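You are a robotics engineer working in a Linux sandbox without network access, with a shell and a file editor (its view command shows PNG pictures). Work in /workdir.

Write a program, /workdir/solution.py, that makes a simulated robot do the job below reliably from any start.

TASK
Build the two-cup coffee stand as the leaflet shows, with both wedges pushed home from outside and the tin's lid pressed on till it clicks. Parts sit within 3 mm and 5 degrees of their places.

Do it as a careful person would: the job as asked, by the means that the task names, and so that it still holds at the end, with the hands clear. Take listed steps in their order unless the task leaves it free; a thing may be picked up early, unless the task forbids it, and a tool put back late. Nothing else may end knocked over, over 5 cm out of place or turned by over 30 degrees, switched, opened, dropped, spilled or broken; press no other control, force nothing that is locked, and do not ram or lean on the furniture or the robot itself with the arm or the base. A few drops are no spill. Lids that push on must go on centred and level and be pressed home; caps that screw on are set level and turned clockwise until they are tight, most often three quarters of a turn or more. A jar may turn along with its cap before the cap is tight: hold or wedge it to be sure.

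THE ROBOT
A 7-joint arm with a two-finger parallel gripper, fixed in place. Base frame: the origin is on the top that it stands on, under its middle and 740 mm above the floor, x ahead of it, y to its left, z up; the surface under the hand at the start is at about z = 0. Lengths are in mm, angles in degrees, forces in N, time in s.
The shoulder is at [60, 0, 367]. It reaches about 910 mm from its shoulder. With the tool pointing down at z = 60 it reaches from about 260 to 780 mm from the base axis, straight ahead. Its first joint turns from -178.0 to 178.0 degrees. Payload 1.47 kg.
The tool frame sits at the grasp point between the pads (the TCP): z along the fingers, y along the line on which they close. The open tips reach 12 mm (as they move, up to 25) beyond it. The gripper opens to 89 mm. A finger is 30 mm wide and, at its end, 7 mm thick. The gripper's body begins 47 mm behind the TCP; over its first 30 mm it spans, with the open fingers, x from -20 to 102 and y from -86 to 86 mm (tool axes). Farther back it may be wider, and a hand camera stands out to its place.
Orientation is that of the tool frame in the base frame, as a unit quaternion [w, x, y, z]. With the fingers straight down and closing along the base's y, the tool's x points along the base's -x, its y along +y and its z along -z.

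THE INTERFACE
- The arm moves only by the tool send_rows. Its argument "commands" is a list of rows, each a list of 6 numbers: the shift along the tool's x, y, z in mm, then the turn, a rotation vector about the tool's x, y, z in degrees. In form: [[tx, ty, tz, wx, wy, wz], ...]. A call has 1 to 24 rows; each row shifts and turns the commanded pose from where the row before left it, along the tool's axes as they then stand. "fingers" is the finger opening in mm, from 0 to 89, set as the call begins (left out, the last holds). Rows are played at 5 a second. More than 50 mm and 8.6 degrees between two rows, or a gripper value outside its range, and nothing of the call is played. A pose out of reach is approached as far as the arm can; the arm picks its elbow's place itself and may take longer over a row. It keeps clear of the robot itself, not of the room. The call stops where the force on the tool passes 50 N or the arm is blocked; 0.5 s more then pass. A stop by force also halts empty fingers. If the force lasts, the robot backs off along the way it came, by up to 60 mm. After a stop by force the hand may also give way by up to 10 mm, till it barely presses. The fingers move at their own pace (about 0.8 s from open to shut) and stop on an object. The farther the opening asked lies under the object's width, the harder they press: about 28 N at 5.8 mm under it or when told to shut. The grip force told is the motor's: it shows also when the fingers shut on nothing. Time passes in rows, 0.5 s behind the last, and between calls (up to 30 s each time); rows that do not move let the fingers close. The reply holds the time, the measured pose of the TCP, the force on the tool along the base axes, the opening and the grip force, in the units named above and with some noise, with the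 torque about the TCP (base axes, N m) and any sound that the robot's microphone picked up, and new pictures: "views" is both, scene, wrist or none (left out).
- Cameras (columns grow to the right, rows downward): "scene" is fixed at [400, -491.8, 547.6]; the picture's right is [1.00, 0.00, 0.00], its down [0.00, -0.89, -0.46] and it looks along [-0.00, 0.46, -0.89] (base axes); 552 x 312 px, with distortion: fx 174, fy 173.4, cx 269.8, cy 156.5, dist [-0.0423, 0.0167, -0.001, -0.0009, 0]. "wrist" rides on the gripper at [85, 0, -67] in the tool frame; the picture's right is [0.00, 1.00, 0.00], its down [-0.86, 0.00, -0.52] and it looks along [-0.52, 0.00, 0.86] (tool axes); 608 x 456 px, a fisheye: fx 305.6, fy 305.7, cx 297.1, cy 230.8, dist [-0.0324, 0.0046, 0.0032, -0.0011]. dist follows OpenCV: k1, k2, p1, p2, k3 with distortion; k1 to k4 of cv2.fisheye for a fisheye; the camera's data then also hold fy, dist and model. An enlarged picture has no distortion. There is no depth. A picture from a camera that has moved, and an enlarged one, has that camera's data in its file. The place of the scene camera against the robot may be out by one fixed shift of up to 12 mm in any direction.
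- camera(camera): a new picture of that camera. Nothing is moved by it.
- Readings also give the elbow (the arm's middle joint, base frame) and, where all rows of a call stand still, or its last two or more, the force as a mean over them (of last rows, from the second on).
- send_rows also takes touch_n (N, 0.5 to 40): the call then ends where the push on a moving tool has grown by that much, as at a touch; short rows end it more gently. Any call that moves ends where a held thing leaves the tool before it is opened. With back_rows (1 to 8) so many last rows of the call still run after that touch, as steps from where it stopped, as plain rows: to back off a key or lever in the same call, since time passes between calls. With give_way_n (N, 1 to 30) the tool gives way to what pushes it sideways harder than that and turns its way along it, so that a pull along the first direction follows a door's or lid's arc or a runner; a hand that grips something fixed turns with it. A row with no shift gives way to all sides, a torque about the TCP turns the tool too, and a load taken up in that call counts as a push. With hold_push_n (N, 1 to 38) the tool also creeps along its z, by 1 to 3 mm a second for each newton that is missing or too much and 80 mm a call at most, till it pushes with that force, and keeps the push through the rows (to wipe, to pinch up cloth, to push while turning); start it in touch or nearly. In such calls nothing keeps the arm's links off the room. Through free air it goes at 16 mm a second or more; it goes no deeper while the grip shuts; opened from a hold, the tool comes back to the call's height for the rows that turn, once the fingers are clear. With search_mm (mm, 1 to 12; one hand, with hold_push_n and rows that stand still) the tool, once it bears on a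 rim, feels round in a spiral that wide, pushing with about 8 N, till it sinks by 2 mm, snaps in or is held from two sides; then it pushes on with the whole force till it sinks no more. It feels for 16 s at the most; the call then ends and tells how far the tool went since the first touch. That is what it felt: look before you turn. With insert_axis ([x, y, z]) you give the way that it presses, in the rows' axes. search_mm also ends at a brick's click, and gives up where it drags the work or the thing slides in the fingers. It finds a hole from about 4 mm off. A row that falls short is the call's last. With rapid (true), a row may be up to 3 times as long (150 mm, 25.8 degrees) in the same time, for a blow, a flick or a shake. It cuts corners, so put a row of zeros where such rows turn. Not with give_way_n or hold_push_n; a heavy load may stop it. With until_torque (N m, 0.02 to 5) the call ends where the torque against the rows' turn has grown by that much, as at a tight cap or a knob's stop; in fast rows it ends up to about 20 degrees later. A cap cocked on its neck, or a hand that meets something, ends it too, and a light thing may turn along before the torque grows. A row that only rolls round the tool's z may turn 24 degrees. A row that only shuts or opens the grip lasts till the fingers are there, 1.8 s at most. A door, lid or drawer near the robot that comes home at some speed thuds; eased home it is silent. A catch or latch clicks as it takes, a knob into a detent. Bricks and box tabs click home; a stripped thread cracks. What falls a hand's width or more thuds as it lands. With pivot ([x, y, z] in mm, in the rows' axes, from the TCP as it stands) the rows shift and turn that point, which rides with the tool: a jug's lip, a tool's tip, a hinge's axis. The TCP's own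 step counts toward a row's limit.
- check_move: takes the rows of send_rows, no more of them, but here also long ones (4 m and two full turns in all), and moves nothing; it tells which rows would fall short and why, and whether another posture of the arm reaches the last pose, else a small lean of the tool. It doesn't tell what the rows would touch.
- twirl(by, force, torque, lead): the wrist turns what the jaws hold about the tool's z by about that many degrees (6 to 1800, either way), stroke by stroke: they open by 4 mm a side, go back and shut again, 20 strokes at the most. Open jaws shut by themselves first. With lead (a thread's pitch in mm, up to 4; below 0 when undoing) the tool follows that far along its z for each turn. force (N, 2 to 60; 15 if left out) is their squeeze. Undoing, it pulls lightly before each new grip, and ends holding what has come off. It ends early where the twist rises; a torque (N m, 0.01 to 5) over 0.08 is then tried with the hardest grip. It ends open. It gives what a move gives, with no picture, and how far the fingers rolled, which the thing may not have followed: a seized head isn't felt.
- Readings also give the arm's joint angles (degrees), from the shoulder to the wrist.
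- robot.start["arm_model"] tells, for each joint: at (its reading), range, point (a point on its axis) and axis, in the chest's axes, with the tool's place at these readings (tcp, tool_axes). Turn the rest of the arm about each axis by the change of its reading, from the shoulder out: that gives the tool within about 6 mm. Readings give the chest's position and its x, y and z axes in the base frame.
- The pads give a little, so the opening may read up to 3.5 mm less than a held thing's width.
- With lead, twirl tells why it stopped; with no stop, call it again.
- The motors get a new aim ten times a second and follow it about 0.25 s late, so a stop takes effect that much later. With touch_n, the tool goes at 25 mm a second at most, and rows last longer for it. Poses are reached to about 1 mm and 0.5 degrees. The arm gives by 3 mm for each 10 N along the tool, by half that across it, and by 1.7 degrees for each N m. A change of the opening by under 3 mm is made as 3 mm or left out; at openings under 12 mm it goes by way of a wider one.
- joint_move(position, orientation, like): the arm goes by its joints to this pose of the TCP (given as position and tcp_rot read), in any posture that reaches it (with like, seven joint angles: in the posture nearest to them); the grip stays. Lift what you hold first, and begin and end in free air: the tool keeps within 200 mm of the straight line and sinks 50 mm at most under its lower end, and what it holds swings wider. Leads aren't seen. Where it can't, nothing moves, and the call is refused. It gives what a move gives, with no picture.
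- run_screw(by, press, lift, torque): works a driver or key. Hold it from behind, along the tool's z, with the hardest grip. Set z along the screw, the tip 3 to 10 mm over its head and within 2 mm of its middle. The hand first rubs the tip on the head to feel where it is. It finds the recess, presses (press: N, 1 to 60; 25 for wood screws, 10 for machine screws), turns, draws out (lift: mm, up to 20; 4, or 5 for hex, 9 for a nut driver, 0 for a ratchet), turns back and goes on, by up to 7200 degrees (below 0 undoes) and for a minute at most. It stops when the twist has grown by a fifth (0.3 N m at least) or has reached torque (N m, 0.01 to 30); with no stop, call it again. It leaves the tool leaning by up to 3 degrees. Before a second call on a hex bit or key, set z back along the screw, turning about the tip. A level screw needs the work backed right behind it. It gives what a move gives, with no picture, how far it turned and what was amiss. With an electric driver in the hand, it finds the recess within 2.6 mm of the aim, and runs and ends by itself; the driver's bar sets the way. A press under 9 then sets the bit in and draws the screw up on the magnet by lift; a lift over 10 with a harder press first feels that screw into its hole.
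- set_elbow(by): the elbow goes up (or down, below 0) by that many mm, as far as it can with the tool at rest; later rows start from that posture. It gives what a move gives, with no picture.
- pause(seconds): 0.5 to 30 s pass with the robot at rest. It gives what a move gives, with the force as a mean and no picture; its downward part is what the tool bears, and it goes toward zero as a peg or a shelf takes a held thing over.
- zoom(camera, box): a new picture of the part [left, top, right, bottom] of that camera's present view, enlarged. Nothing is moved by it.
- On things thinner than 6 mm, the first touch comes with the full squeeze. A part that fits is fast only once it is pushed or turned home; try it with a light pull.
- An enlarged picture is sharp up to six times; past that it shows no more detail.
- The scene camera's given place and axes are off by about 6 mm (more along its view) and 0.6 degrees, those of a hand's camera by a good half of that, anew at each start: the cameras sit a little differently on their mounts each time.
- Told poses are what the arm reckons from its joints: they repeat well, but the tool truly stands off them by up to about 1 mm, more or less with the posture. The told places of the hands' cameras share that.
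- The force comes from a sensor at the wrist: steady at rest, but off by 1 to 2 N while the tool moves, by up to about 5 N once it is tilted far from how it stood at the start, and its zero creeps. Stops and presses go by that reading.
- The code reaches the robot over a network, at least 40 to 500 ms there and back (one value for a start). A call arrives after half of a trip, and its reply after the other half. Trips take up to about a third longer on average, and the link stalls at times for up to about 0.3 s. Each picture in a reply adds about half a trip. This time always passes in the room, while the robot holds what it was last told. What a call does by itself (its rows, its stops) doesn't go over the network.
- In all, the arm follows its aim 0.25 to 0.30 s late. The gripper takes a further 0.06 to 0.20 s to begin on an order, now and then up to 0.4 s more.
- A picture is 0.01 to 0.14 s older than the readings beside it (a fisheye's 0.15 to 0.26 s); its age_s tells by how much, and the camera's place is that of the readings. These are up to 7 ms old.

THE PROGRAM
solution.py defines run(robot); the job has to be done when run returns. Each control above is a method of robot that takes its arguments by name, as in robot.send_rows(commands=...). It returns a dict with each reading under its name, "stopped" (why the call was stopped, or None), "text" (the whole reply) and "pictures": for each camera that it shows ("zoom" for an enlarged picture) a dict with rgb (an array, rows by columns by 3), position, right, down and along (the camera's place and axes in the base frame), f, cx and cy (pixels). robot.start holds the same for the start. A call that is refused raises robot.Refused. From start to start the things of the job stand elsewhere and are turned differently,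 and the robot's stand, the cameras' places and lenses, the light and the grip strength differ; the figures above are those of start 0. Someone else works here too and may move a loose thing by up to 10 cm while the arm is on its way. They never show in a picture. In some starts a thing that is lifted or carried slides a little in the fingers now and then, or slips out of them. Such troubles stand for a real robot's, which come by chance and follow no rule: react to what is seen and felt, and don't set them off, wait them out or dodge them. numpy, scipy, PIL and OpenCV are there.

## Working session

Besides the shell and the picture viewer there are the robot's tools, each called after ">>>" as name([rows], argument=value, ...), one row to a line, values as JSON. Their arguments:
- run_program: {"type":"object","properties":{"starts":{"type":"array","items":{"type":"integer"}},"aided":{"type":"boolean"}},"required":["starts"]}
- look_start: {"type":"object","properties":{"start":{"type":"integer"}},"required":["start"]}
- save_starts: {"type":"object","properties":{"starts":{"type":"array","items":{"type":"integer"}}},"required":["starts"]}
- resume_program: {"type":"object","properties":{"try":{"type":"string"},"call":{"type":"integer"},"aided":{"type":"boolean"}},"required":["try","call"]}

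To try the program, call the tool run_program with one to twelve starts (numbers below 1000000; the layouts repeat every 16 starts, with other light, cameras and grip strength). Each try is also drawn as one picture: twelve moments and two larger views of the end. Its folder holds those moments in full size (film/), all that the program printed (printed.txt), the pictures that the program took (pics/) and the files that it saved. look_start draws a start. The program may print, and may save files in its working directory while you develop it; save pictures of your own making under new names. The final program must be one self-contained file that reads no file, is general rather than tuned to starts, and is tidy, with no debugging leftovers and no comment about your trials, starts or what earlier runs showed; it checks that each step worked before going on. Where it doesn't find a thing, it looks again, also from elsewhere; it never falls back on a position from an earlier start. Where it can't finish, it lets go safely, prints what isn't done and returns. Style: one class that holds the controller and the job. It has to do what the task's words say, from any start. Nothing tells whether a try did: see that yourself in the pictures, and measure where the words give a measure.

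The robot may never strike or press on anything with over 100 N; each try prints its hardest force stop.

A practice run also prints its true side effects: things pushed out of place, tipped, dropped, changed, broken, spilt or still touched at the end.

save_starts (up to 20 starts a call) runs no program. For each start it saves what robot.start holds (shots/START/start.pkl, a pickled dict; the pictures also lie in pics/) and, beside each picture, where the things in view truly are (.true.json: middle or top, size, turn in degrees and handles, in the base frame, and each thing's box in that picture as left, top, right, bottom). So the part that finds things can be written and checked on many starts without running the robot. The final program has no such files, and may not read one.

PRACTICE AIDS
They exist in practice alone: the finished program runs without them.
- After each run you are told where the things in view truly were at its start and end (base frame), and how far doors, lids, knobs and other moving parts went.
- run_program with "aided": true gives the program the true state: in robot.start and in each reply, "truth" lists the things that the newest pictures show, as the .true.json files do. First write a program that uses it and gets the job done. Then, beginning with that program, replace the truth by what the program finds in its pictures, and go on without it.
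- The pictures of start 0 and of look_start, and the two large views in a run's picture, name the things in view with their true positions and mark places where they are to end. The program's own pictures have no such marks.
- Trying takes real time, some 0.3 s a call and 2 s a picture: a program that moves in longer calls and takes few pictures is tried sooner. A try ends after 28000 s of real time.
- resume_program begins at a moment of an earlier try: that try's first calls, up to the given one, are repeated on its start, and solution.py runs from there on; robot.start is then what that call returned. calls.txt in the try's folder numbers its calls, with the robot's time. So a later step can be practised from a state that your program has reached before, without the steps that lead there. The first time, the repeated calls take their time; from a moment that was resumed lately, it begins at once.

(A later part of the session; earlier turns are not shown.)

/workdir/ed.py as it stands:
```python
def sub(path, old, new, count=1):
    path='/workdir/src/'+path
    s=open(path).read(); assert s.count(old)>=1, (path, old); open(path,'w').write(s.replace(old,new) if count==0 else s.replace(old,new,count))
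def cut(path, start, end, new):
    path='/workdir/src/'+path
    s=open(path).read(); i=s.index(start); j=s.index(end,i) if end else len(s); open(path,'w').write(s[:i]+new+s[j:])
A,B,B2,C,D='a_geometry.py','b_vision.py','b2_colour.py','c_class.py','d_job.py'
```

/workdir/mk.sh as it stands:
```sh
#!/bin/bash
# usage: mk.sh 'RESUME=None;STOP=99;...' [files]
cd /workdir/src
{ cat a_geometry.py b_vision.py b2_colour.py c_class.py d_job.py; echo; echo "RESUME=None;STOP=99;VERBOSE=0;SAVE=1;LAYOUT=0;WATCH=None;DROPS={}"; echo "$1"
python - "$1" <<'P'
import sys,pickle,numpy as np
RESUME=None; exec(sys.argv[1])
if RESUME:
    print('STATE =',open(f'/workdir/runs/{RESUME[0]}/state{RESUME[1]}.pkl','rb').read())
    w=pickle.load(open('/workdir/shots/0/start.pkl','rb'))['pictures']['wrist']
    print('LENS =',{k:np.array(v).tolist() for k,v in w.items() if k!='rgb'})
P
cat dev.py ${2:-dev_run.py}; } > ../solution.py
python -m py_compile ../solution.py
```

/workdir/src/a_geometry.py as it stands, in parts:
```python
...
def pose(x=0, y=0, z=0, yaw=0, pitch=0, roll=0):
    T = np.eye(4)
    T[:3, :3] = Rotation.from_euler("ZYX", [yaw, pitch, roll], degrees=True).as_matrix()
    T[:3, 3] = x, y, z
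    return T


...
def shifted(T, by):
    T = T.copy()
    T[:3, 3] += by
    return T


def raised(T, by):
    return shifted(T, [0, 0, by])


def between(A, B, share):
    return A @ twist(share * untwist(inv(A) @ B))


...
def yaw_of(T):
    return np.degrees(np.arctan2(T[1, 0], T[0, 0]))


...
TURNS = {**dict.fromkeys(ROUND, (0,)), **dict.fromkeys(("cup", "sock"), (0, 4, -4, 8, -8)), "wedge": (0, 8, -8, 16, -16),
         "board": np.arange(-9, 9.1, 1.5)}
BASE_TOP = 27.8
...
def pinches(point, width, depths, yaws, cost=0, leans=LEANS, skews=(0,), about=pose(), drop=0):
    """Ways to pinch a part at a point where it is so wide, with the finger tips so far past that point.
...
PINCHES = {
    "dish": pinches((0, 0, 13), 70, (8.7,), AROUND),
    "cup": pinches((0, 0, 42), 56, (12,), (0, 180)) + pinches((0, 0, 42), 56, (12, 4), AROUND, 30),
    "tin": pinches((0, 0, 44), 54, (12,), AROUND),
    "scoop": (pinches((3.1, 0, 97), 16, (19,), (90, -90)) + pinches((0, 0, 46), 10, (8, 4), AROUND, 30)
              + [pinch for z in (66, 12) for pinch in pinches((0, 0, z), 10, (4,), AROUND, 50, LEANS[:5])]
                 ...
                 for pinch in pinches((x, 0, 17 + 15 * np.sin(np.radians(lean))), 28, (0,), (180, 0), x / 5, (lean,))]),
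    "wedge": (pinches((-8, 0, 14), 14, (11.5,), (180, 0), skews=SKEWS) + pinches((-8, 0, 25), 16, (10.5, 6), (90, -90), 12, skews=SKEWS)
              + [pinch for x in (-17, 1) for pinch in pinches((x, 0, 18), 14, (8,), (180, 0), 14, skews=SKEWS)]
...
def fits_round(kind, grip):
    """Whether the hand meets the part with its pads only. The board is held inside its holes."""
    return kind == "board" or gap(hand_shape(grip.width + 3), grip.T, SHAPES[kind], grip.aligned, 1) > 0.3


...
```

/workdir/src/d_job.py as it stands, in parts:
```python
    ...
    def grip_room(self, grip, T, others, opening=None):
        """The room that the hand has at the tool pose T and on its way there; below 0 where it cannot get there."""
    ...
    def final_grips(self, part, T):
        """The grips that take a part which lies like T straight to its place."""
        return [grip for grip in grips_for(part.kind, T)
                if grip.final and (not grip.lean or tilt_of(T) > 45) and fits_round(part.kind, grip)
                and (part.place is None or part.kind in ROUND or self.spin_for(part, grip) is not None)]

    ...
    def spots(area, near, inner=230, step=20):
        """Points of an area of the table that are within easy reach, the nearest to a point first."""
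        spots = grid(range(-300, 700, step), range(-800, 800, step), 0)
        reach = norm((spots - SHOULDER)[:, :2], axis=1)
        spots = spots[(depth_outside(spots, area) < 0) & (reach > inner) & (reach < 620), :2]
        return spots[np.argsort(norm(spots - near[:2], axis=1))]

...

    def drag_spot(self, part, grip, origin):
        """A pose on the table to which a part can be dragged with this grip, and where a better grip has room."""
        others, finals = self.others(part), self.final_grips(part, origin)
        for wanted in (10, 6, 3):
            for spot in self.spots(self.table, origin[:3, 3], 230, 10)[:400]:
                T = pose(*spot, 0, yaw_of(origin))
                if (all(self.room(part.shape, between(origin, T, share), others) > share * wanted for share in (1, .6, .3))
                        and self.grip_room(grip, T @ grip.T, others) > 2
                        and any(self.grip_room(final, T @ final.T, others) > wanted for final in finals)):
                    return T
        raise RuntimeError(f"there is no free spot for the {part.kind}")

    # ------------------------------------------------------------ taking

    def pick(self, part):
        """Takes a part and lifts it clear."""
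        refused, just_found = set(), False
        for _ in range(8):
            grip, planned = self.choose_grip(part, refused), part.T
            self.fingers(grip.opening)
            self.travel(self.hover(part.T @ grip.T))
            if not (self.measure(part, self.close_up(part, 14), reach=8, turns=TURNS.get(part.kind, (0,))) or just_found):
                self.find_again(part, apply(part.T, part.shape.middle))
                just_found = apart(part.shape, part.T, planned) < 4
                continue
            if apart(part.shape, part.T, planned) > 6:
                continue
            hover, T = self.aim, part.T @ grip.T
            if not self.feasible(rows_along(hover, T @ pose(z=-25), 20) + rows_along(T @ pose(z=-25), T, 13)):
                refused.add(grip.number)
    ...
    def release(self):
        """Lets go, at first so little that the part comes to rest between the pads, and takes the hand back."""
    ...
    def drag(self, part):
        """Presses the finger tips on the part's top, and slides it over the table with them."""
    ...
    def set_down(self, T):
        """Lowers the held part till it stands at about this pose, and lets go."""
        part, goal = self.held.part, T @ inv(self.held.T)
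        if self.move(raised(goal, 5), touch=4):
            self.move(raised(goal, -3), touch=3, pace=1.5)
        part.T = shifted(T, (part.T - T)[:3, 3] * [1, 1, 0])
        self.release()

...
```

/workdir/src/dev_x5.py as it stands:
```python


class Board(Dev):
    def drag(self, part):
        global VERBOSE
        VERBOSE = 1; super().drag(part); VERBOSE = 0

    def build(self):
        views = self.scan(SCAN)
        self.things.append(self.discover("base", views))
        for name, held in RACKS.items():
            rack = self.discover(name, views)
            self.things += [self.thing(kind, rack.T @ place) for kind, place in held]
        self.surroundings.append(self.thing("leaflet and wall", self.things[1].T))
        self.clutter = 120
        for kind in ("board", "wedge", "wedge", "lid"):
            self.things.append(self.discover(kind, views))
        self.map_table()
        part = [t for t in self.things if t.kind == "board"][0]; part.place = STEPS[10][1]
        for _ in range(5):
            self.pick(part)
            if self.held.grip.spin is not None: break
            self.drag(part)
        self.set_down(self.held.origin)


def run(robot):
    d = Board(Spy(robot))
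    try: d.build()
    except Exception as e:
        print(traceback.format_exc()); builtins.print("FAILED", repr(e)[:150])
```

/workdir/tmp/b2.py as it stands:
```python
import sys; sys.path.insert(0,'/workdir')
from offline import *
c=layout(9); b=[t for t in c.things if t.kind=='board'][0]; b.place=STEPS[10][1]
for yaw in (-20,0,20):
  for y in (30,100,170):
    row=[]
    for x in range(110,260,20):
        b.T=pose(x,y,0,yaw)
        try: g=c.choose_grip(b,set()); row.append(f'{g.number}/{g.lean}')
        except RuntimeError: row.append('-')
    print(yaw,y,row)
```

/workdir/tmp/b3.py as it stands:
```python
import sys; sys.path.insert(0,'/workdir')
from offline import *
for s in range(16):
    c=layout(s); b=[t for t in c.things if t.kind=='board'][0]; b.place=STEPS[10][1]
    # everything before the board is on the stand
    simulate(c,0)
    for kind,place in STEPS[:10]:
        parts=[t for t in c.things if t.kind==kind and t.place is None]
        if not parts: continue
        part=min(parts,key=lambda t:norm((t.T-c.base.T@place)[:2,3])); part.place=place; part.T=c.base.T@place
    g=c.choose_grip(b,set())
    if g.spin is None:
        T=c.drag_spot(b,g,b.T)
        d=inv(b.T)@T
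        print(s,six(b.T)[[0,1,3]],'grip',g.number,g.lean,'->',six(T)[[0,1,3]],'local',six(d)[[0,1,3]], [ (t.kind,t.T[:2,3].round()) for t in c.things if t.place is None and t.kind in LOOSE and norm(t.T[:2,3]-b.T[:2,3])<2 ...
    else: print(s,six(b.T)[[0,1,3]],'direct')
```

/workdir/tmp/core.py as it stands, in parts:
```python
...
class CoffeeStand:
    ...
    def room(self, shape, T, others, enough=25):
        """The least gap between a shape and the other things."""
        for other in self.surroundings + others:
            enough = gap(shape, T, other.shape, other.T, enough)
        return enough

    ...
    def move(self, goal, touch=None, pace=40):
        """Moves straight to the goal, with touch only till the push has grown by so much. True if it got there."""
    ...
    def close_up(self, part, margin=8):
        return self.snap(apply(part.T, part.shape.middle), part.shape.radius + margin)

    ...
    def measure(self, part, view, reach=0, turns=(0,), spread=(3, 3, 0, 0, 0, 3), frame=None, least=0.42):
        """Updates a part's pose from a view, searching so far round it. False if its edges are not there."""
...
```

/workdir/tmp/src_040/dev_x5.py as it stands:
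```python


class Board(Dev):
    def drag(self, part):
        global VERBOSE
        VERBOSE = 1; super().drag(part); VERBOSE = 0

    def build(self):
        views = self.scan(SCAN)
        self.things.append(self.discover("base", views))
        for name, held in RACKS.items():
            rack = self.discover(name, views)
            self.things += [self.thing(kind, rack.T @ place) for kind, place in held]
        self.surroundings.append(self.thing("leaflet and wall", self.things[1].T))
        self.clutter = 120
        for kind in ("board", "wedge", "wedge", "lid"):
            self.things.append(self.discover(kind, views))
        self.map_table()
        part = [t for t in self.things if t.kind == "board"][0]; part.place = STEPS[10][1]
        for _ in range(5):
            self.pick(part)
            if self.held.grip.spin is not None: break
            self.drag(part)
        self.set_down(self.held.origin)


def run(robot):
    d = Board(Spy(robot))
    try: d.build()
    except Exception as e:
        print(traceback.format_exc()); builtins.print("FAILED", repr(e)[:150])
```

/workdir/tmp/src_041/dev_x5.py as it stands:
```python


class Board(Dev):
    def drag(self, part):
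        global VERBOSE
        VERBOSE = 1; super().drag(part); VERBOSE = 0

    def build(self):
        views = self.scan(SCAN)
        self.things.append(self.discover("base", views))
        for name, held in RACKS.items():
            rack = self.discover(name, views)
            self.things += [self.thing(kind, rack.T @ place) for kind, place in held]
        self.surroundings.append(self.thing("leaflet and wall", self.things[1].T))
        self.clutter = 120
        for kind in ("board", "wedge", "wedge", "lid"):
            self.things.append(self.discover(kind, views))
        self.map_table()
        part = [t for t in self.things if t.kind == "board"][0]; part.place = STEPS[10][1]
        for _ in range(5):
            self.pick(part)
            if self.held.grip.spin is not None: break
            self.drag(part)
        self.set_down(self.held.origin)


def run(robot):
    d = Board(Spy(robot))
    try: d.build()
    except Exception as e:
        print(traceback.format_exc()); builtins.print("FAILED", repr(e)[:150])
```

```bash
cd /workdir; grep -n '"board": (\?pinches' -A2 tmp/src_040/a_geometry.py; grep -n "def drag(" -A16 tmp/src_040/d_job.py;  ls runs | grep "^040"; for d in runs/040_*; do echo "== $d"; cut -c1-150 $d/log.txt | grep -v "^ v[0-9]* \(base\|full\|wedge\|lid\)" | sed 's/ q\[[^]]*\]//' | head -24; done; grep -h "FOUND\|FIND AGAIN board" runs/03[789]_start*/log.txt | grep -A1 "AGAIN board" | head
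```

```text
380:    "board": (pinches((-15.5, 0, 8), 46, (6,), (180, 0), leans=(0,))
381-              + [pinch for x, z, lean in ((6, 9.5, 25), (9, 11, 35), (10.5, 12.5, 45)) for side in (-1, 1)
382-                 for pinch in pinches((-15.5 + side * x, 0, z), 46, (0,), (90 - 90 * side,), 2 * side + 2, (lean,))]),
237:    def drag(self, part):
238-        """Drags the held part over the table, with the finger tips well clear of that."""
239-        spot = self.drag_spot(part, self.held.grip, self.held.origin)
240-        self.move(raised(self.aim, 3))
241-        for _ in range(4):
242-            if self.move(raised(spot @ inv(self.held.T), 4), touch=12, pace=10):
243-                break
244-        part.T = pose(*part.T[:2, 3], 0, yaw_of(part.T))
245-        self.release()
246-
247-    def set_down(self, T):
248-        """Lowers the held part till it stands at about this pose, and lets go."""
249-        part, goal = self.held.part, T @ inv(self.held.T)
250-        if self.move(raised(goal, 5), touch=4):
251-            self.move(raised(goal, -3), touch=3, pace=1.5)
252-        part.T = shifted(T, (part.T - T)[:3, 3] * [1, 1, 0])
253-        self.release()
040_start32
040_start34
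040_start37
040_start38
040_start39
040_start41
== runs/040_start32
 cal [ 2.31  0.39  4.59 -0.2  -0.   -0.06] [ 314.08 -250.41   27.8     0.06    0.      0.  ] 0.9 from [ 318.33 -252.52   27.8    -0.      0.      0.  
 v19 board ok 0.92 at [225.5  73.6  -0.  -13.   -0.   -0. ] d [-2.4 -2.3 -0.  -0.  -0.  -0.1] TRUE[0.5 1.4 0. ] y0 t0/0
 grip board #2 lean 25 yaw 167 spin None room 15.3
 v23 board ok 0.88 at [226.7  74.2  -0.  -13.1  -0.   -0. ] d [ 1.   0.8 -0.  -0.  -0.  -0.2] TRUE[-0.7  0.8  0. ] y0 t0/0
 v24 board ok 0.80 at [226.6  74.1  -0.  -13.2  -0.   -0. ] d [-0.2 -0.1  0.  -0.   0.  -0.1] TRUE[-0.6  0.9  0. ] y0 t0/0
 drag spot [240.   180.     0.   -13.22   0.     0.  ] 0.2
   #71 t110.1 send_ {} p[215.7, 76.2, 34.3] F[0.0, 0.1, 0.2] w47.9/0.0  
   #72 t115.2 send_ {'touch_n': 12} p[230.0, 182.0, 35.9] F[-0.3, -1.7, 2.9] w48.4/1.3  
   #73 t117.1 send_ {'fingers': 51.5} p[230.0, 182.0, 35.9] F[-0.1, 0.0, 0.0] w51.5/0.1  
   #74 t118.3 send_ {'fingers': 53.0} p[230.0, 182.0, 35.9] F[-0.1, 0.0, 0.1] w51.5/0.0  
   #75 t119.7 send_ {} p[240.3, 179.6, 58.6] F[-0.1, 0.2, 0.2] w51.5/0.0  
   #76 t121.0 send_ {'fingers': 62.0} p[240.2, 179.7, 58.5] F[0.0, 0.2, 0.4] w61.6/0.0  
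   #77 t122.2 send_ {} p[262.0, 173.5, 107.9] F[0.0, 0.1, 0.1] w61.6/0.1  
 grip board #0 lean 0 yaw 167 spin 0 room 8.4
 v25 board MISS 0.34 at [248.2 169.5   0.  -21.9   0.   -0. ] d [ 9.4 -7.9  0.  -0.   0.  -8.7] TRUE[ 3.8 -0.5 -0. ] y1 t0/0
FIND AGAIN board [240.87 179.33   0.   -13.17   0.     0.  ] near [240.87 179.33   7.  ]
 make_out v[26, 27] board at [241. 179.   7.] 1 -> 0.18 [245.5 171.5   0.1 -12.9   0.1  -0.3]  TRUE[ 6.4 -2.5 -0.1] y-8 t0/0 cpu 1
 make_out v[29, 30] board at [254. 168.   7.] 209 -> 0.97 [251.5 167.5  -0.3 -21.5   0.1  -0.4]  TRUE[0.5 1.4 0.3] y0 t0/0 cpu 8
FOUND [251.53 167.53  -0.31 -21.47   0.05  -0.38]
 grip board #0 lean 0 yaw 159 spin 0 room 18.1
 v31 board ok 0.80 at [251.9 168.5  -0.3 -21.3   0.1  -0.4] d [-0.   1.   0.  -0.  -0.   0.2] TRUE[0.1 0.4 0.3] y0 t0/0
 v32 board ok 0.80 at [251.4 168.1  -0.3 -21.4   0.1  -0.4] d [-0.3 -0.6 -0.   0.   0.  -0.1] TRUE[0.6 0.9 0.3] y0 t0/0
   #112 t182.4 send_ {'touch_n': 3} p[237.0, 173.2, 25.7] F[0.1, 0.2, -2.7] w45.6/24.1 stopped in row 6: the force on 
== runs/040_start34
 cal [ 3.46  0.37 -0.41 -0.   -0.09  0.05] [ 315.5  -249.81   27.8    -0.03    0.      0.  ] 0.9 from [ 318.03 -247.98   27.8    -0.01    0.      0.  
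 v19 board ok 0.90 at [206.5  71.   -0.   -1.5  -0.    0. ] d [-2.5 -0.5 -0.   0.  -0.  -0.2] TRUE[-0.5 -1.   0. ] y0 t0/0
   REFUSED joint_move it found no way there; nothing moved [ 100. -242.  287.] [-81. -38.   0. 155.   0.  70.  -0.]
   REFUSED joint_move it found no way there; nothing moved [ 100. -242.  287.] [-81. -38.   0. 155.   0.  70.  -0.]
 grip board #2 lean 25 yaw 178 spin None room 22.0
 v25 board ok 0.82 at [206.6  70.7  -0.   -1.6  -0.   -0. ] d [ 0.1 -0.2 -0.  -0.  -0.  -0.1] TRUE[-0.6 -0.7  0. ] y0 t0/0
 v26 board ok 0.90 at [207.1  70.7  -0.   -1.6  -0.    0. ] d [ 0.5  0.  -0.   0.  -0.  -0. ] TRUE[-1.1 -0.7  0. ] y0 t0/0
 drag spot [240.   180.     0.    -1.59   0.     0.  ] 0.1
   #79 t118.6 send_ {} p[195.5, 70.8, 34.4] F[-0.1, -0.3, 0.4] w48.1/0.1  
   #80 t124.0 send_ {'touch_n': 12} p[228.9, 180.4, 36.6] F[-0.4, -0.9, 1.0] w48.1/0.5  
   #81 t125.8 send_ {'fingers': 51.2} p[228.9, 180.3, 36.5] F[-0.1, -0.1, 0.2] w51.3/0.1  
   #82 t127.4 send_ {'fingers': 53.0} p[228.9, 180.3, 36.4] F[-0.1, -0.1, 0.1] w54.1/0.1  
   #83 t128.8 send_ {} p[239.1, 180.1, 58.8] F[0.1, -0.2, 0.0] w54.1/0.0  
   #84 t130.1 send_ {'fingers': 62.0} p[239.0, 180.2, 58.7] F[0.1, -0.2, 0.0] w62.1/0.1  
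   #85 t131.5 send_ {} p[262.2, 179.2, 108.8] F[0.1, -0.1, -0.4] w62.1/0.0  
 grip board #0 lean 0 yaw 178 spin 0 room 10.5
 v27 board ok 0.87 at [245.1 173.9   0.   -5.    0.    0. ] d [ 4.7 -6.1  0.   0.   0.  -3.4] TRUE[-1.1 -0.9 -0. ] y0 t0/0
 grip board #0 lean 0 yaw 175 spin 0 room 13.0
 v28 board ok 0.93 at [245.4 173.8   0.   -5.1   0.   -0. ] d [ 0.3 -0.   0.  -0.   0.  -0.1] TRUE[-1.4 -0.8 -0. ] y0 t0/0
 v29 board ok 0.77 at [245.  173.9   0.   -5.1   0.   -0. ] d [-0.4  0.1  0.   0.   0.  -0. ] TRUE[-1.  -0.9 -0. ] y0 t0/0
   #104 t162.8 send_ {'touch_n': 3} p[230.5, 174.9, 25.9] F[0.4, -0.1, -3.0] w45.5/27.3 stopped in row 6: the force o
== runs/040_start37
 cal [-0.07  4.5   2.2  -0.61 -0.57  0.34] [ 315.13 -150.05   27.8    -0.06    0.      0.  ] 0.83 from [ 324.14 -157.84   27.8    -0.79    0.      0. 
 v19 board ok 0.93 at [216.7 199.2  -0.  -25.5  -0.    0. ] d [-2.2 -1.  -0.   0.  -0.  -0.6] TRUE[ 0.3 -1.2  0. ] y1 t0/0
   REFUSED joint_move it found no way there; nothing moved [ 183. -233.  287.] [-62. -36.  -0. 155.  -0.  66.  -0.]
 grip board #2 lean 25 yaw 154 spin None room 22.8
 v23 board ok 0.71 at [217.4 198.4  -0.  -26.1  -0.    0. ] d [ 1.  -0.4 -0.   0.  -0.  -0.6] TRUE[-0.4 -0.4  0. ] y1 t0/0
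 v24 board ok 0.72 at [217.6 197.6  -0.  -25.8  -0.   -0. ] d [ 0.5 -0.7 -0.  -0.  -0.   0.3] TRUE[-0.6  0.4  0. ] y1 t0/0
 drag spot [240.   180.     0.   -25.78   0.     0.  ] 0.1
   #73 t110.4 send_ {} p[207.0, 202.9, 34.1] F[0.0, 0.1, -0.2] w47.9/0.1  
   #74 t112.4 send_ {'touch_n': 12} p[226.6, 187.3, 36.2] F[-0.3, 0.2, -0.3] w49.2/0.1 stopped in row 4: the force on th
   #75 t113.5 send_ {'touch_n': 12} p[229.3, 184.8, 36.1] F[-0.7, 1.2, 0.3] w47.5/0.5  
   #76 t115.3 send_ {'fingers': 50.6} p[229.3, 184.8, 36.0] F[-0.3, 0.2, 0.0] w50.5/0.1  
   #77 t116.3 send_ {'fingers': 53.0} p[229.3, 184.8, 36.0] F[-0.1, 0.3, 0.1] w53.5/0.1  
   #78 t117.7 send_ {} p[239.0, 179.4, 58.8] F[-0.1, 0.2, -0.2] w53.5/0.1  
   #79 t119.0 send_ {'fingers': 62.0} p[239.0, 179.5, 58.7] F[0.0, 0.1, -0.1] w61.7/0.0  
   #80 t120.2 send_ {} p[260.3, 169.1, 109.0] F[-0.1, 0.1, -0.1] w61.7/0.0  
 grip board #0 lean 0 yaw 154 spin 0 room 8.0
 v25 board ok 0.85 at [235.1 182.6  -0.  -26.7  -0.    0. ] d [-4.9  0.5 -0.   0.  -0.  -0.9] TRUE[-1.1  0.4  0. ] y1 t0/0
 v26 board ok 0.90 at [235.2 182.3  -0.  -26.2  -0.    0. ] d [ 0.2 -0.2 -0.  -0.  -0.   0.5] TRUE[-1.2  0.7  0. ] y0 t0/0
   #94 t144.3 send_ {'touch_n': 3} p[220.6, 188.8, 28.4] F[0.1, 0.1, -2.0] w45.5/27.3 stopped in row 5: the force on th
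== runs/040_start38
 cal [ 3.51 -1.8   2.86 -0.27 -0.38 -0.07] [ 315.03 -249.52   27.8    -0.05    0.      0.  ] 0.8 from [ 318.73 -252.26   27.8     0.25    0.      0.  
 v19 board ok 0.91 at [217.7  67.5  -0.    6.2  -0.    0. ] d [-3.2  0.2 -0.   0.  -0.  -0.1] TRUE[-0.7 -0.5  0. ] y0 t0/0
 grip board #2 lean 25 yaw -174 spin None room 21.4
 v23 board ok 0.83 at [218.3  66.8  -0.    6.2  -0.    0. ] d [ 0.5 -0.7 -0.  -0.  -0.   0. ] TRUE[-1.3  0.2  0. ] y0 t0/0
 v24 board ok 0.75 at [218.5  66.6  -0.    6.2  -0.    0. ] d [ 0.2 -0.3 -0.   0.  -0.  -0.1] TRUE[-1.5  0.4  0. ] y0 t0/0
 drag spot [240.   180.     0.     6.17   0.     0.  ] 0.1
   #71 t108.4 send_ {} p[207.4, 65.8, 34.0] F[-0.1, -0.1, -0.1] w48.0/0.1  
   #72 t113.8 send_ {'touch_n': 12} p[229.1, 179.1, 36.3] F[-0.2, -0.5, 0.5] w48.0/0.2  
   #73 t115.6 send_ {'fingers': 51.1} p[229.1, 179.1, 36.2] F[0.1, -0.3, -0.1] w50.8/0.1  
   #74 t117.2 send_ {'fingers': 53.0} p[229.1, 179.1, 36.2] F[0.1, -0.3, -0.1] w54.0/0.1  
   #75 t118.6 send_ {} p[239.6, 179.5, 57.9] F[0.0, -0.2, 0.3] w54.0/0.0  
   #76 t119.8 send_ {'fingers': 62.0} p[239.7, 179.5, 58.8] F[0.2, -0.1, 0.2] w62.0/0.0  
   #77 t121.0 send_ {} p[262.9, 181.9, 109.0] F[0.2, -0.1, 0.3] w62.0/0.1  
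 grip board #0 lean 0 yaw -174 spin 0 room 8.5
 v25 board ok 0.90 at [245.6 175.8   0.    2.5  -0.    0. ] d [ 4.9 -5.1  0.   0.  -0.  -3.6] TRUE[-0.6 -0.8 -0. ] y0 t0/0
 grip board #0 lean 0 yaw -177 spin 0 room 15.2
 v26 board ok 0.94 at [245.7 175.7  -0.    3.1  -0.    0. ] d [ 0.1 -0.1 -0.  -0.  -0.   0.6] TRUE[-0.7 -0.7  0. ] y0 t0/0
 v27 board ok 0.85 at [245.7 175.2   0.    3.2   0.    0. ] d [-0.1 -0.5  0.   0.   0.   0. ] TRUE[-0.7 -0.2 -0. ] y0 t0/0
   #96 t152.3 send_ {'touch_n': 3} p[229.8, 174.1, 26.1] F[0.3, -0.1, -3.0] w45.6/27.8 stopped in row 6: the force on 
== runs/040_start39
 cal [ 1.25  1.15 -4.33 -0.03  0.18 -0.14] [ 315.34 -250.27   27.8    -0.11    0.      0.  ] 0.91 from [ 318.37 -247.73   27.8     0.4     0.      0. 
 v19 board ok 0.90 at [220.2  80.1   0.  -17.3  -0.   -0. ] d [-2.6 -1.3  0.  -0.  -0.  -0.5] TRUE[-0.2 -0.1 -0. ] y0 t0/0
 grip board #2 lean 25 yaw 163 spin None room 19.3
 v23 board ok 0.95 at [220.8  79.6  -0.  -17.2  -0.   -0. ] d [ 0.8 -0.3 -0.   0.  -0.   0.1] TRUE[-0.8  0.4  0. ] y0 t0/0
 v24 board ok 0.89 at [220.8  79.2  -0.  -17.   -0.   -0. ] d [ 0.  -0.4  0.  -0.   0.   0.2] TRUE[-0.8  0.8  0. ] y0 t0/0
 drag spot [240.   180.     0.   -17.04   0.     0.  ] 0.3
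   #72 t116.1 send_ {} p[209.7, 82.4, 34.6] F[0.3, -0.2, 0.1] w47.9/0.2  
   #73 t121.1 send_ {'touch_n': 12} p[229.6, 182.6, 36.6] F[0.2, -1.2, 0.9] w47.9/0.3  
   #74 t123.0 send_ {'fingers': 51.0} p[229.6, 182.4, 35.8] F[0.4, -0.2, 0.2] w51.1/0.0  
   #75 t124.1 send_ {'fingers': 53.0} p[229.6, 182.4, 35.8] F[0.4, -0.2, 0.1] w54.0/0.2  
   #76 t125.6 send_ {} p[239.6, 179.1, 58.7] F[0.2, -0.1, 0.1] w54.0/0.0  
   #77 t127.1 send_ {'fingers': 62.0} p[239.6, 179.2, 58.7] F[0.3, -0.2, 0.2] w61.9/0.1  
   #78 t128.4 send_ {} p[262.2, 171.5, 108.5] F[0.2, -0.2, 0.1] w61.9/0.1  
 grip board #0 lean 0 yaw 163 spin 0 room 7.2
 v25 board MISS 0.29 at [246.6 169.7   0.  -26.   -0.   -0. ] d [ 8.8 -7.3  0.  -0.  -0.  -9. ] TRUE[ 3.4 -2.7 -0. ] y0 t0/0
FIND AGAIN board [240.32 179.27   0.   -17.02   0.     0.  ] near [240.32 179.27   7.  ]
 make_out v[26, 27] board at [240. 179.   7.] 1 -> 0.17 [244.8 172.4   0.1 -16.7   0.3  -0.7]  TRUE[ 5.1 -5.5 -0.1] y-9 t0/1 cpu 1
 make_out v[29, 30] board at [252. 169.   7.] 209 -> 0.94 [250.6 167.6  -0.1 -25.7   0.   -0.4]  TRUE[-0.6 -0.7  0.1] y0 t0/0 cpu 8
FOUND [250.57 167.64  -0.14 -25.74   0.05  -0.36]
 grip board #0 lean 0 yaw 154 spin 0 room 16.8
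 v31 board ok 0.75 at [251.8 168.   -0.1 -25.5   0.   -0.4] d [ 1.   0.8  0.  -0.  -0.   0.2] TRUE[-1.8 -1.   0.1] y0 t0/0
 v32 board ok 0.73 at [251.6 167.5  -0.1 -25.6   0.   -0.4] d [ 0.  -0.5 -0.   0.   0.  -0.1] TRUE[-1.6 -0.5  0.1] y0 t0/0
   #113 t191.1 send_ {'touch_n': 3} p[237.7, 173.9, 25.7] F[0.3, -0.1, -3.1] w45.7/22.9 stopped in row 6: the force on 
== runs/040_start41
 cal [-2.18  0.72  0.64  0.02 -0.25 -0.02] [ 315.43 -250.11   27.8    -0.04    0.      0.  ] 0.92 from [ 315.71 -255.55   27.8    -0.53    0.      0. 
 v19 board ok 0.90 at [220.4 111.9  -0.   17.3  -0.   -0. ] d [-3.3  1.  -0.  -0.  -0.  -0.2] TRUE[-0.4 -0.9  0. ] y1 t0/0
 grip board #2 lean 25 yaw -163 spin None room 19.6
 v23 board ok 0.71 at [221.1 111.6  -0.   17.4  -0.   -0. ] d [ 0.6 -0.5 -0.  -0.  -0.   0.1] TRUE[-1.1 -0.6  0. ] y1 t0/0
   #69 t105.2 send_ {'touch_n': 4} p[214.3, 108.9, 38.9] F[-0.8, 0.2, 1.6] w62.0/0.5 stopped in row 1: the force on the t
FIND AGAIN board [221.09 111.61  -0.    17.42  -0.    -0.  ] near [221.09 111.61   7.  ]
 make_out v[24, 25] board at [221. 112.   7.] 1 -> 0.06 [221.9 115.8  -0.1  17.8  -0.1   0.3]  TRUE[-50.9 -37.8   0.1] y2 t0/0 cpu 1
 make_out v[27, 28] board at [175.  81.   7.] 209 -> 0.84 [171.9  78.6  -0.1  20.   -0.1  -0. ]  TRUE[-0.9 -0.6  0.1] y0 t0/0 cpu 9
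FOUND [171.88  78.62  -0.09  19.99  -0.11  -0.02]
Traceback (most recent call last):
  File "solution.py", line 1903, in run
    try: d.build()
         ~~~~~~~^^
  File "solution.py", line 1895, in build
    self.pick(part)
    ~~~~~~~~~^^^^^^
  File "solution.py", line 1336, in pick
    grip, planned = self.choose_grip(part, refused), part.T
                    ~~~~~~~~~~~~~~~~^^^^^^^^^^^^^^^
  File "solution.py", line 1823, in choose_grip
    g = super().choose_grip(part, *a, **k)
  File "solution.py", line 1279, in choose_grip
    raise RuntimeError(f"the hand has no room to take the {part.kind}")
RuntimeError: the hand has no room to take the board
FIND AGAIN board [275.75  97.57   1.05  -2.51   0.26  -0.04] near [275.78  97.57   8.05]
FOUND [ 273.27   98.81   13.63  172.75   -0.05 -179.64]
FIND AGAIN board [ 273.89   99.18   13.63  172.78   -0.05 -179.64] near [273.88  99.14   6.63]
FOUND [ 273.48   98.56   13.71  172.79   -0.34 -179.65]
FIND AGAIN board [ 272.37  100.04   13.71  172.89   -0.34 -179.65] near [272.32 100.01   6.71]
FOUND [ 273.16   98.89   13.5   172.83   -0.26 -179.58]
FIND AGAIN board [ 273.42  100.43   13.5   173.09   -0.26 -179.58] near [273.39 100.38   6.5 ]
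FOUND [ 273.52   98.81   13.67  172.79   -0.35 -179.69]
FIND AGAIN board [ 273.52   98.81   13.67  172.79   -0.35 -179.69] near [304.45  91.67 255.5 ]
FOUND [ 273.28   98.96   13.53  172.8    -0.16 -179.63]
```

```bash
cd /workdir; python - <<'P'
from ed import *
cut(A,'    "board": (pinches((-15.5','    "wedge": (pinches','''    "board": (pinches((-15.5, 0, 8), 46, (6,), (180, 0), leans=(0,))
              + [pinch for x, z, lean in ((6, 9.5, 25), (9, 11, 35), (10.5, 12.5, 45)) for side in (-1, 1)
                 for pinch in pinches((-15.5 + side * x, 0, z), 46, (0,), (90 - 90 * side,), 2 * side + 2, (lean,))]
              + [pinch for x in (20, 36) for lean in (15, 25, 35, 42)
                 for pinch in pinches((x, 0, 17 + 15 * np.sin(np.radians(lean))), 87, (0,), (180, 0), 25 + x / 5, (lean,))]),
''')
sub(A,'"""Whether the hand meets the part with its pads only. The board is held inside its holes."""','"""Whether the hand meets the part with its pads only. The board is held inside its holes, or pressed on."""')
cut(D,"    def drag_spot(","    # ------------------------------------------------------------ taking",'''    def drag_spot(self, part, grip, origin):
        """A pose on the table to which a part can be dragged with this grip, and where a better grip has room."""
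        others, finals = self.others(part), self.final_grips(part, origin)
        for wanted in (18, 10, 3):
            for spot in self.spots(self.table, origin[:3, 3], 230, 10)[:400]:
                T = pose(*spot, 0, yaw_of(origin))
                if (all(self.room(part.shape, between(origin, T, share), others) > share * wanted for share in (1, .6, .3))
                        and self.grip_room(grip, T @ grip.T, others) > 2
                        and any(self.grip_room(final, T @ final.T, others) > min(wanted, 10) for final in finals)):
                    return T
        raise RuntimeError(f"there is no free spot for the {part.kind}")

''')
cut(D,"    def drag(self, part):","    def set_down(",'''    def drag(self, part):
        """Slides the board over the table, by the fingers loose in its holes or else by their tips pressed on its top."""
        origin, pressing = self.held.origin, self.held.grip.width > 80
        way = (self.drag_spot(part, self.held.grip, origin) - origin)[:3, 3]
        if pressing:
            self.move(raised(self.aim, -8), touch=3, pace=2)
        self.move(raised(self.aim, -4 if pressing else 3.5))
        start = self.aim
        for share in np.linspace(0.25, 1, 4):
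            self.move(shifted(start, share * way), touch=20 if pressing else 12, pace=10)
        part.T = shifted(origin, (self.tool - start)[:3, 3] * [1, 1, 0])
        if pressing:
            self.move(raised(self.aim, 12), pace=5)
        self.release()

''')
sub(D,'''            if not (self.measure(part, self.close_up(part, 14), reach=8, turns=TURNS.get(part.kind, (0,))) or just_found):''','''            reach = 25 if part.kind == "board" else 8
            if not (self.measure(part, self.close_up(part, reach + 6), reach, TURNS.get(part.kind, (0,))) or just_found):''')
sub(A,'"board": np.arange(-9, 9.1, 1.5)','"board": np.arange(-10.5, 10.6, 1.5)')
P
time python tmp/b3.py; python tmp/b2.py; grep -n "part.T = shifted(origin" -B3 -A6 src/d_job.py
```

```text
0 [226.  75. -13.] grip 2 25 -> [250. 140. -13.] local [ 8.76 68.73 -0.  ] [('wedge', array([ 163., -107.]))]
1 [200.  83.   9.] grip 2 25 -> [260. 140.   9.] local [68.18 46.91  0.  ] [('wedge', array([ 149., -144.]))]
2 [206.  70.  -2.] grip 2 25 -> [260. 130.  -2.] local [51.87 61.85 -0.  ] []
3 [234. 112. -15.] grip 2 25 -> [250. 150. -15.] local [ 5.62 40.85 -0.  ] []
4 [241.  97.   4.] grip 2 25 -> [270. 120.   4.] local [30.53 20.92 -0.  ] []
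5 [217. 198. -25.] grip 2 25 -> [230. 230. -25.] local [-1.74 34.5  -0.  ] [('wedge', array([180., -21.]))]
6 [217.  67.   6.] grip 2 25 -> [260. 140.   6.] local [50.4  68.11  0.  ] [('wedge', array([ 212., -108.]))]
7 [220.  80. -17.] grip 2 25 -> [250. 170. -17.] local [ 2.38 94.84 -0.  ] []
8 [255. 139. -10.] direct
9 [220. 111.  18.] grip 2 25 -> [250. 150.  18.] local [40.58 27.82 -0.  ] [('wedge', array([ 202., -118.]))]
10 [250. 107.  11.] grip 2 25 -> [250. 150.  11.] local [ 8.2  42.21 -0.  ] []
11 [247. 101.   7.] grip 2 25 -> [260. 140.   7.] local [17.66 37.12  0.  ] []
12 [219. 123. -18.] grip 2 25 -> [250. 170. -18.] local [14.96 54.28  0.  ] []
13 [216. 112.  -8.] grip 2 25 -> [260. 130.  -8.] local [41.07 23.95 -0.  ] [('wedge', array([ 176., -125.]))]
14 [221. 117.  11.] grip 2 25 -> [250. 150.  11.] local [34.76 26.86 -0.  ] []
15 [207. 125.   2.] grip 2 25 -> [240. 160.   2.] local [34.2  33.83  0.  ] [('wedge', array([172., -96.]))]
-20 30 ['-', '20/35', '18/25', '10/25', '2/25', '2/25', '2/25', '2/25']
-20 100 ['-', '22/42', '18/25', '16/15', '2/25', '2/25', '2/25', '2/25']
-20 170 ['-', '20/35', '16/15', '8/15', '2/25', '2/25', '2/25', '0/0']
0 30 ['22/42', '18/25', '10/25', '4/35', '2/25', '2/25', '2/25', '8/15']
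0 100 ['22/42', '18/25', '16/15', '4/35', '2/25', '2/25', '2/25', '8/15']
0 170 ['22/42', '16/15', '8/15', '4/35', '2/25', '2/25', '0/0', '0/0']
20 30 ['-', '22/42', '18/25', '10/25', '2/25', '2/25', '2/25', '2/25']
20 100 ['-', '22/42', '16/15', '8/15', '2/25', '2/25', '2/25', '2/25']
20 170 ['-', '22/42', '18/25', '8/15', '2/25', '2/25', '0/0', '0/0']
245-        start = self.aim
246-        for share in np.linspace(0.25, 1, 4):
247-            self.move(shifted(start, share * way), touch=20 if pressing else 12, pace=10)
248:        part.T = shifted(origin, (self.tool - start)[:3, 3] * [1, 1, 0])
249-        if pressing:
250-            self.move(raised(self.aim, 12), pace=5)
251-        self.release()
252-
253-    def set_down(self, T):
254-        """Lowers the held part till it stands at about this pose, and lets go."""
real	0m4.155s
user	0m6.051s
sys	0m0.064s
```

```bash
cd /workdir; python - <<'P'
from ed import *
sub(D,'''        part.T = shifted(origin, (self.tool - start)[:3, 3] * [1, 1, 0])
        if pressing:
            self.move(raised(self.aim, 12), pace=5)
''','''        if pressing:
            self.move(raised(self.aim, 12), pace=5)
        part.T = shifted(origin, (self.tool - start)[:3, 3] * [1, 1, 0])
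''')
sub('dev_x5.py','''        for _ in range(5):
            self.pick(part)''','''        every = PINCHES["board"]
        for i in range(5):
            PINCHES["board"] = every if i or part.T[0, 3] > 210 else every[:2] + [p for p in every if p.width > 80 and p.lean == (35 if part.T[0, 3] > 203 else 42)]
            self.pick(part)''')
P
./mk.sh 'SAVE=0' dev_x5.py
```

```text
(no output)
```

>>> run_program(starts=[39,12,1,2], aided=true)

```text
start 39: the program ran to its end; ended at 154 s after 97 calls; force stops 0; side effects: none; picture: runs/043_start39/film.png
truly, at the start (base frame, mm): drip dish middle [317.0, -505.0, 8.0], turned -87.0 degrees; enamel cup middle [171.0, -470.0, 29.0], turned -78.0 degrees; stand upright middle [440.0, 195.0, 116.0], turned -90.0 degrees; locking wedge middle [158.0, -212.0, 12.0], turned -89.0 degrees; brass collar middle [226.0, -627.0, 11.0], turned -115.0 degrees; flannel coffee sock middle [433.0, -542.0, 72.0], turned -90.0 degrees; drip dish middle [322.0, -629.0, 8.0], turned -82.0 degrees; enamel cup middle [122.0, -613.0, 29.0], turned -84.0 degrees; stand upright middle [440.0, 130.0, 116.0], turned -90.0 degrees; locking wedge middle [188.0, -171.0, 12.0], turned 90.0 degrees; brass collar middle [309.0, -738.0, 11.0], turned -63.0 degrees; flannel coffee sock middle [433.0, -628.0, 72.0], turned -90.0 degrees; name rail middle [375.0, 95.0, 36.0], turned -90.0 degrees; stand top board middle [220.0, 80.0, 7.0], turned -107.0 degrees; painted crest middle [445.0, 55.0, 42.0], turned -90.0 degrees; wooden coffee scoop middle [448.0, -17.0, 62.0], turned -90.0 degrees
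truly, at the end (base frame, mm): drip dish middle [317.0, -505.0, 8.0], turned -87.0 degrees; enamel cup middle [171.0, -470.0, 29.0], turned -78.0 degrees; stand upright middle [440.0, 195.0, 116.0], turned -90.0 degrees; locking wedge middle [158.0, -212.0, 12.0], turned -89.0 degrees; brass collar middle [226.0, -627.0, 11.0], turned -115.0 degrees; flannel coffee sock middle [433.0, -542.0, 72.0], turned -90.0 degrees; drip dish middle [322.0, -629.0, 8.0], turned -82.0 degrees; enamel cup middle [122.0, -613.0, 29.0], turned -84.0 degrees; stand upright middle [440.0, 130.0, 116.0], turned -90.0 degrees; locking wedge middle [188.0, -171.0, 12.0], turned 90.0 degrees; brass collar middle [309.0, -738.0, 11.0], turned -63.0 degrees; flannel coffee sock middle [433.0, -628.0, 72.0], turned -90.0 degrees; name rail middle [375.0, 95.0, 36.0], turned -90.0 degrees; stand top board middle [246.0, 142.0, 7.0], turned -112.0 degrees; painted crest middle [445.0, 55.0, 42.0], turned -90.0 degrees; wooden coffee scoop middle [448.0, -17.0, 62.0], turned -90.0 degrees
FAILED RuntimeError('the board slipped out of the fingers')

start 12: the program ran to its end; ended at 228 s after 127 calls; force stops 0; side effects: none; picture: runs/043_start12/film.png
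truly, at the start (base frame, mm): drip dish middle [322.0, -479.0, 8.0], turned -87.0 degrees; enamel cup middle [193.0, -511.0, 29.0], turned -76.0 degrees; stand upright middle [440.0, 195.0, 116.0], turned -90.0 degrees; locking wedge middle [117.0, -148.0, 12.0], turned -112.0 degrees; brass collar middle [104.0, -691.0, 11.0], turned -70.0 degrees; flannel coffee sock middle [434.0, -542.0, 72.0], turned -90.0 degrees; drip dish middle [295.0, -574.0, 8.0], turned -100.0 degrees; enamel cup middle [148.0, -596.0, 29.0], turned -89.0 degrees; stand upright middle [440.0, 130.0, 116.0], turned -90.0 degrees; locking wedge middle [183.0, -200.0, 12.0], turned 107.0 degrees; brass collar middle [251.0, -705.0, 11.0], turned -112.0 degrees; flannel coffee sock middle [434.0, -628.0, 72.0], turned -90.0 degrees; name rail middle [375.0, 95.0, 36.0], turned -90.0 degrees; stand top board middle [219.0, 123.0, 7.0], turned -108.0 degrees; painted crest middle [445.0, 55.0, 42.0], turned -90.0 degrees; wooden coffee scoop middle [448.0, -17.0, 62.0], turned -90.0 degrees
truly, at the end (base frame, mm): drip dish middle [322.0, -479.0, 8.0], turned -87.0 degrees; enamel cup middle [193.0, -511.0, 29.0], turned -76.0 degrees; stand upright middle [440.0, 195.0, 116.0], turned -90.0 degrees; locking wedge middle [117.0, -148.0, 12.0], turned -112.0 degrees; brass collar middle [104.0, -691.0, 11.0], turned -70.0 degrees; flannel coffee sock middle [434.0, -542.0, 72.0], turned -90.0 degrees; drip dish middle [295.0, -574.0, 8.0], turned -100.0 degrees; enamel cup middle [148.0, -596.0, 29.0], turned -89.0 degrees; stand upright middle [440.0, 130.0, 116.0], turned -90.0 degrees; locking wedge middle [183.0, -200.0, 12.0], turned 107.0 degrees; brass collar middle [251.0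, -705.0, 11.0], turned -112.0 degrees; flannel coffee sock middle [434.0, -628.0, 72.0], turned -90.0 degrees; name rail middle [375.0, 95.0, 36.0], turned -90.0 degrees; stand top board middle [219.0, 289.0, 7.0], turned -104.0 degrees; painted crest middle [445.0, 55.0, 42.0], turned -90.0 degrees; wooden coffee scoop middle [448.0, -17.0, 62.0], turned -90.0 degrees
FAILED RuntimeError('the board slipped out of the fingers')

start 1: the program ran to its end; ended at 99 s after 61 calls; force stops 0; side effects: none; picture: runs/043_start1/film.png
truly, at the start (base frame, mm): drip dish middle [321.0, -502.0, 8.0], turned -84.0 degrees; enamel cup middle [95.0, -457.0, 29.0], turned -95.0 degrees; stand upright middle [440.0, 195.0, 116.0], turned -90.0 degrees; locking wedge middle [150.0, -154.0, 12.0], turned -82.0 degrees; brass collar middle [113.0, -679.0, 11.0], turned -62.0 degrees; flannel coffee sock middle [433.0, -542.0, 72.0], turned -90.0 degrees; drip dish middle [324.0, -641.0, 8.0], turned -82.0 degrees; enamel cup middle [222.0, -508.0, 29.0], turned -97.0 degrees; stand upright middle [440.0, 130.0, 116.0], turned -90.0 degrees; locking wedge middle [196.0, -317.0, 12.0], turned 74.0 degrees; brass collar middle [225.0, -610.0, 11.0], turned -79.0 degrees; flannel coffee sock middle [433.0, -628.0, 72.0], turned -90.0 degrees; name rail middle [375.0, 95.0, 36.0], turned -90.0 degrees; stand top board middle [200.0, 83.0, 7.0], turned -81.0 degrees; painted crest middle [445.0, 55.0, 42.0], turned -90.0 degrees; wooden coffee scoop middle [448.0, -17.0, 62.0], turned -90.0 degrees
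truly, at the end (base frame, mm): drip dish middle [321.0, -502.0, 8.0], turned -84.0 degrees; enamel cup middle [95.0, -457.0, 29.0], turned -95.0 degrees; stand upright middle [440.0, 195.0, 116.0], turned -90.0 degrees; locking wedge middle [150.0, -154.0, 12.0], turned -82.0 degrees; brass collar middle [113.0, -679.0, 11.0], turned -62.0 degrees; flannel coffee sock middle [433.0, -542.0, 72.0], turned -90.0 degrees; drip dish middle [324.0, -641.0, 8.0], turned -82.0 degrees; enamel cup middle [222.0, -508.0, 29.0], turned -97.0 degrees; stand upright middle [440.0, 130.0, 116.0], turned -90.0 degrees; locking wedge middle [196.0, -317.0, 12.0], turned 74.0 degrees; brass collar middle [225.0, -610.0, 11.0], turned -79.0 degrees; flannel coffee sock middle [433.0, -628.0, 72.0], turned -90.0 degrees; name rail middle [375.0, 95.0, 36.0], turned -90.0 degrees; stand top board middle [200.0, 83.0, 7.0], turned -81.0 degrees; painted crest middle [445.0, 55.0, 42.0], turned -90.0 degrees; wooden coffee scoop middle [448.0, -17.0, 62.0], turned -90.0 degrees
FAILED RuntimeError('the hand has no room to take the board')

start 2: the program ran to its end; ended at 108 s after 67 calls; force stops 0; side effects: none; picture: runs/043_start2/film.png
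truly, at the start (base frame, mm): drip dish middle [293.0, -504.0, 8.0], turned -81.0 degrees; enamel cup middle [82.0, -439.0, 29.0], turned -86.0 degrees; stand upright middle [440.0, 195.0, 116.0], turned -90.0 degrees; locking wedge middle [88.0, -182.0, 12.0], turned -57.0 degrees; brass collar middle [157.0, -723.0, 11.0], turned -81.0 degrees; flannel coffee sock middle [433.0, -542.0, 72.0], turned -90.0 degrees; drip dish middle [300.0, -629.0, 8.0], turned -81.0 degrees; enamel cup middle [141.0, -593.0, 29.0], turned -113.0 degrees; stand upright middle [440.0, 130.0, 116.0], turned -90.0 degrees; locking wedge middle [200.0, -306.0, 12.0], turned 86.0 degrees; brass collar middle [270.0, -722.0, 11.0], turned -87.0 degrees; flannel coffee sock middle [433.0, -628.0, 72.0], turned -90.0 degrees; name rail middle [375.0, 95.0, 36.0], turned -90.0 degrees; stand top board middle [206.0, 70.0, 7.0], turned -92.0 degrees; painted crest middle [445.0, 55.0, 42.0], turned -90.0 degrees; wooden coffee scoop middle [448.0, -17.0, 62.0], turned -90.0 degrees
truly, at the end (base frame, mm): drip dish middle [293.0, -504.0, 8.0], turned -81.0 degrees; enamel cup middle [82.0, -439.0, 29.0], turned -86.0 degrees; stand upright middle [440.0, 195.0, 116.0], turned -90.0 degrees; locking wedge middle [88.0, -182.0, 12.0], turned -57.0 degrees; brass collar middle [157.0, -723.0, 11.0], turned -81.0 degrees; flannel coffee sock middle [433.0, -542.0, 72.0], turned -90.0 degrees; drip dish middle [300.0, -629.0, 8.0], turned -81.0 degrees; enamel cup middle [141.0, -593.0, 29.0], turned -113.0 degrees; stand upright middle [440.0, 130.0, 116.0], turned -90.0 degrees; locking wedge middle [200.0, -306.0, 12.0], turned 86.0 degrees; brass collar middle [270.0, -722.0, 11.0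], turned -87.0 degrees; flannel coffee sock middle [433.0, -628.0, 72.0], turned -90.0 degrees; name rail middle [375.0, 95.0, 36.0], turned -90.0 degrees; stand top board middle [206.0, 70.0, 7.0], turned -92.0 degrees; painted crest middle [445.0, 55.0, 42.0], turned -90.0 degrees; wooden coffee scoop middle [448.0, -17.0, 62.0], turned -90.0 degrees
FAILED RuntimeError('the hand has no room to take the board')
```

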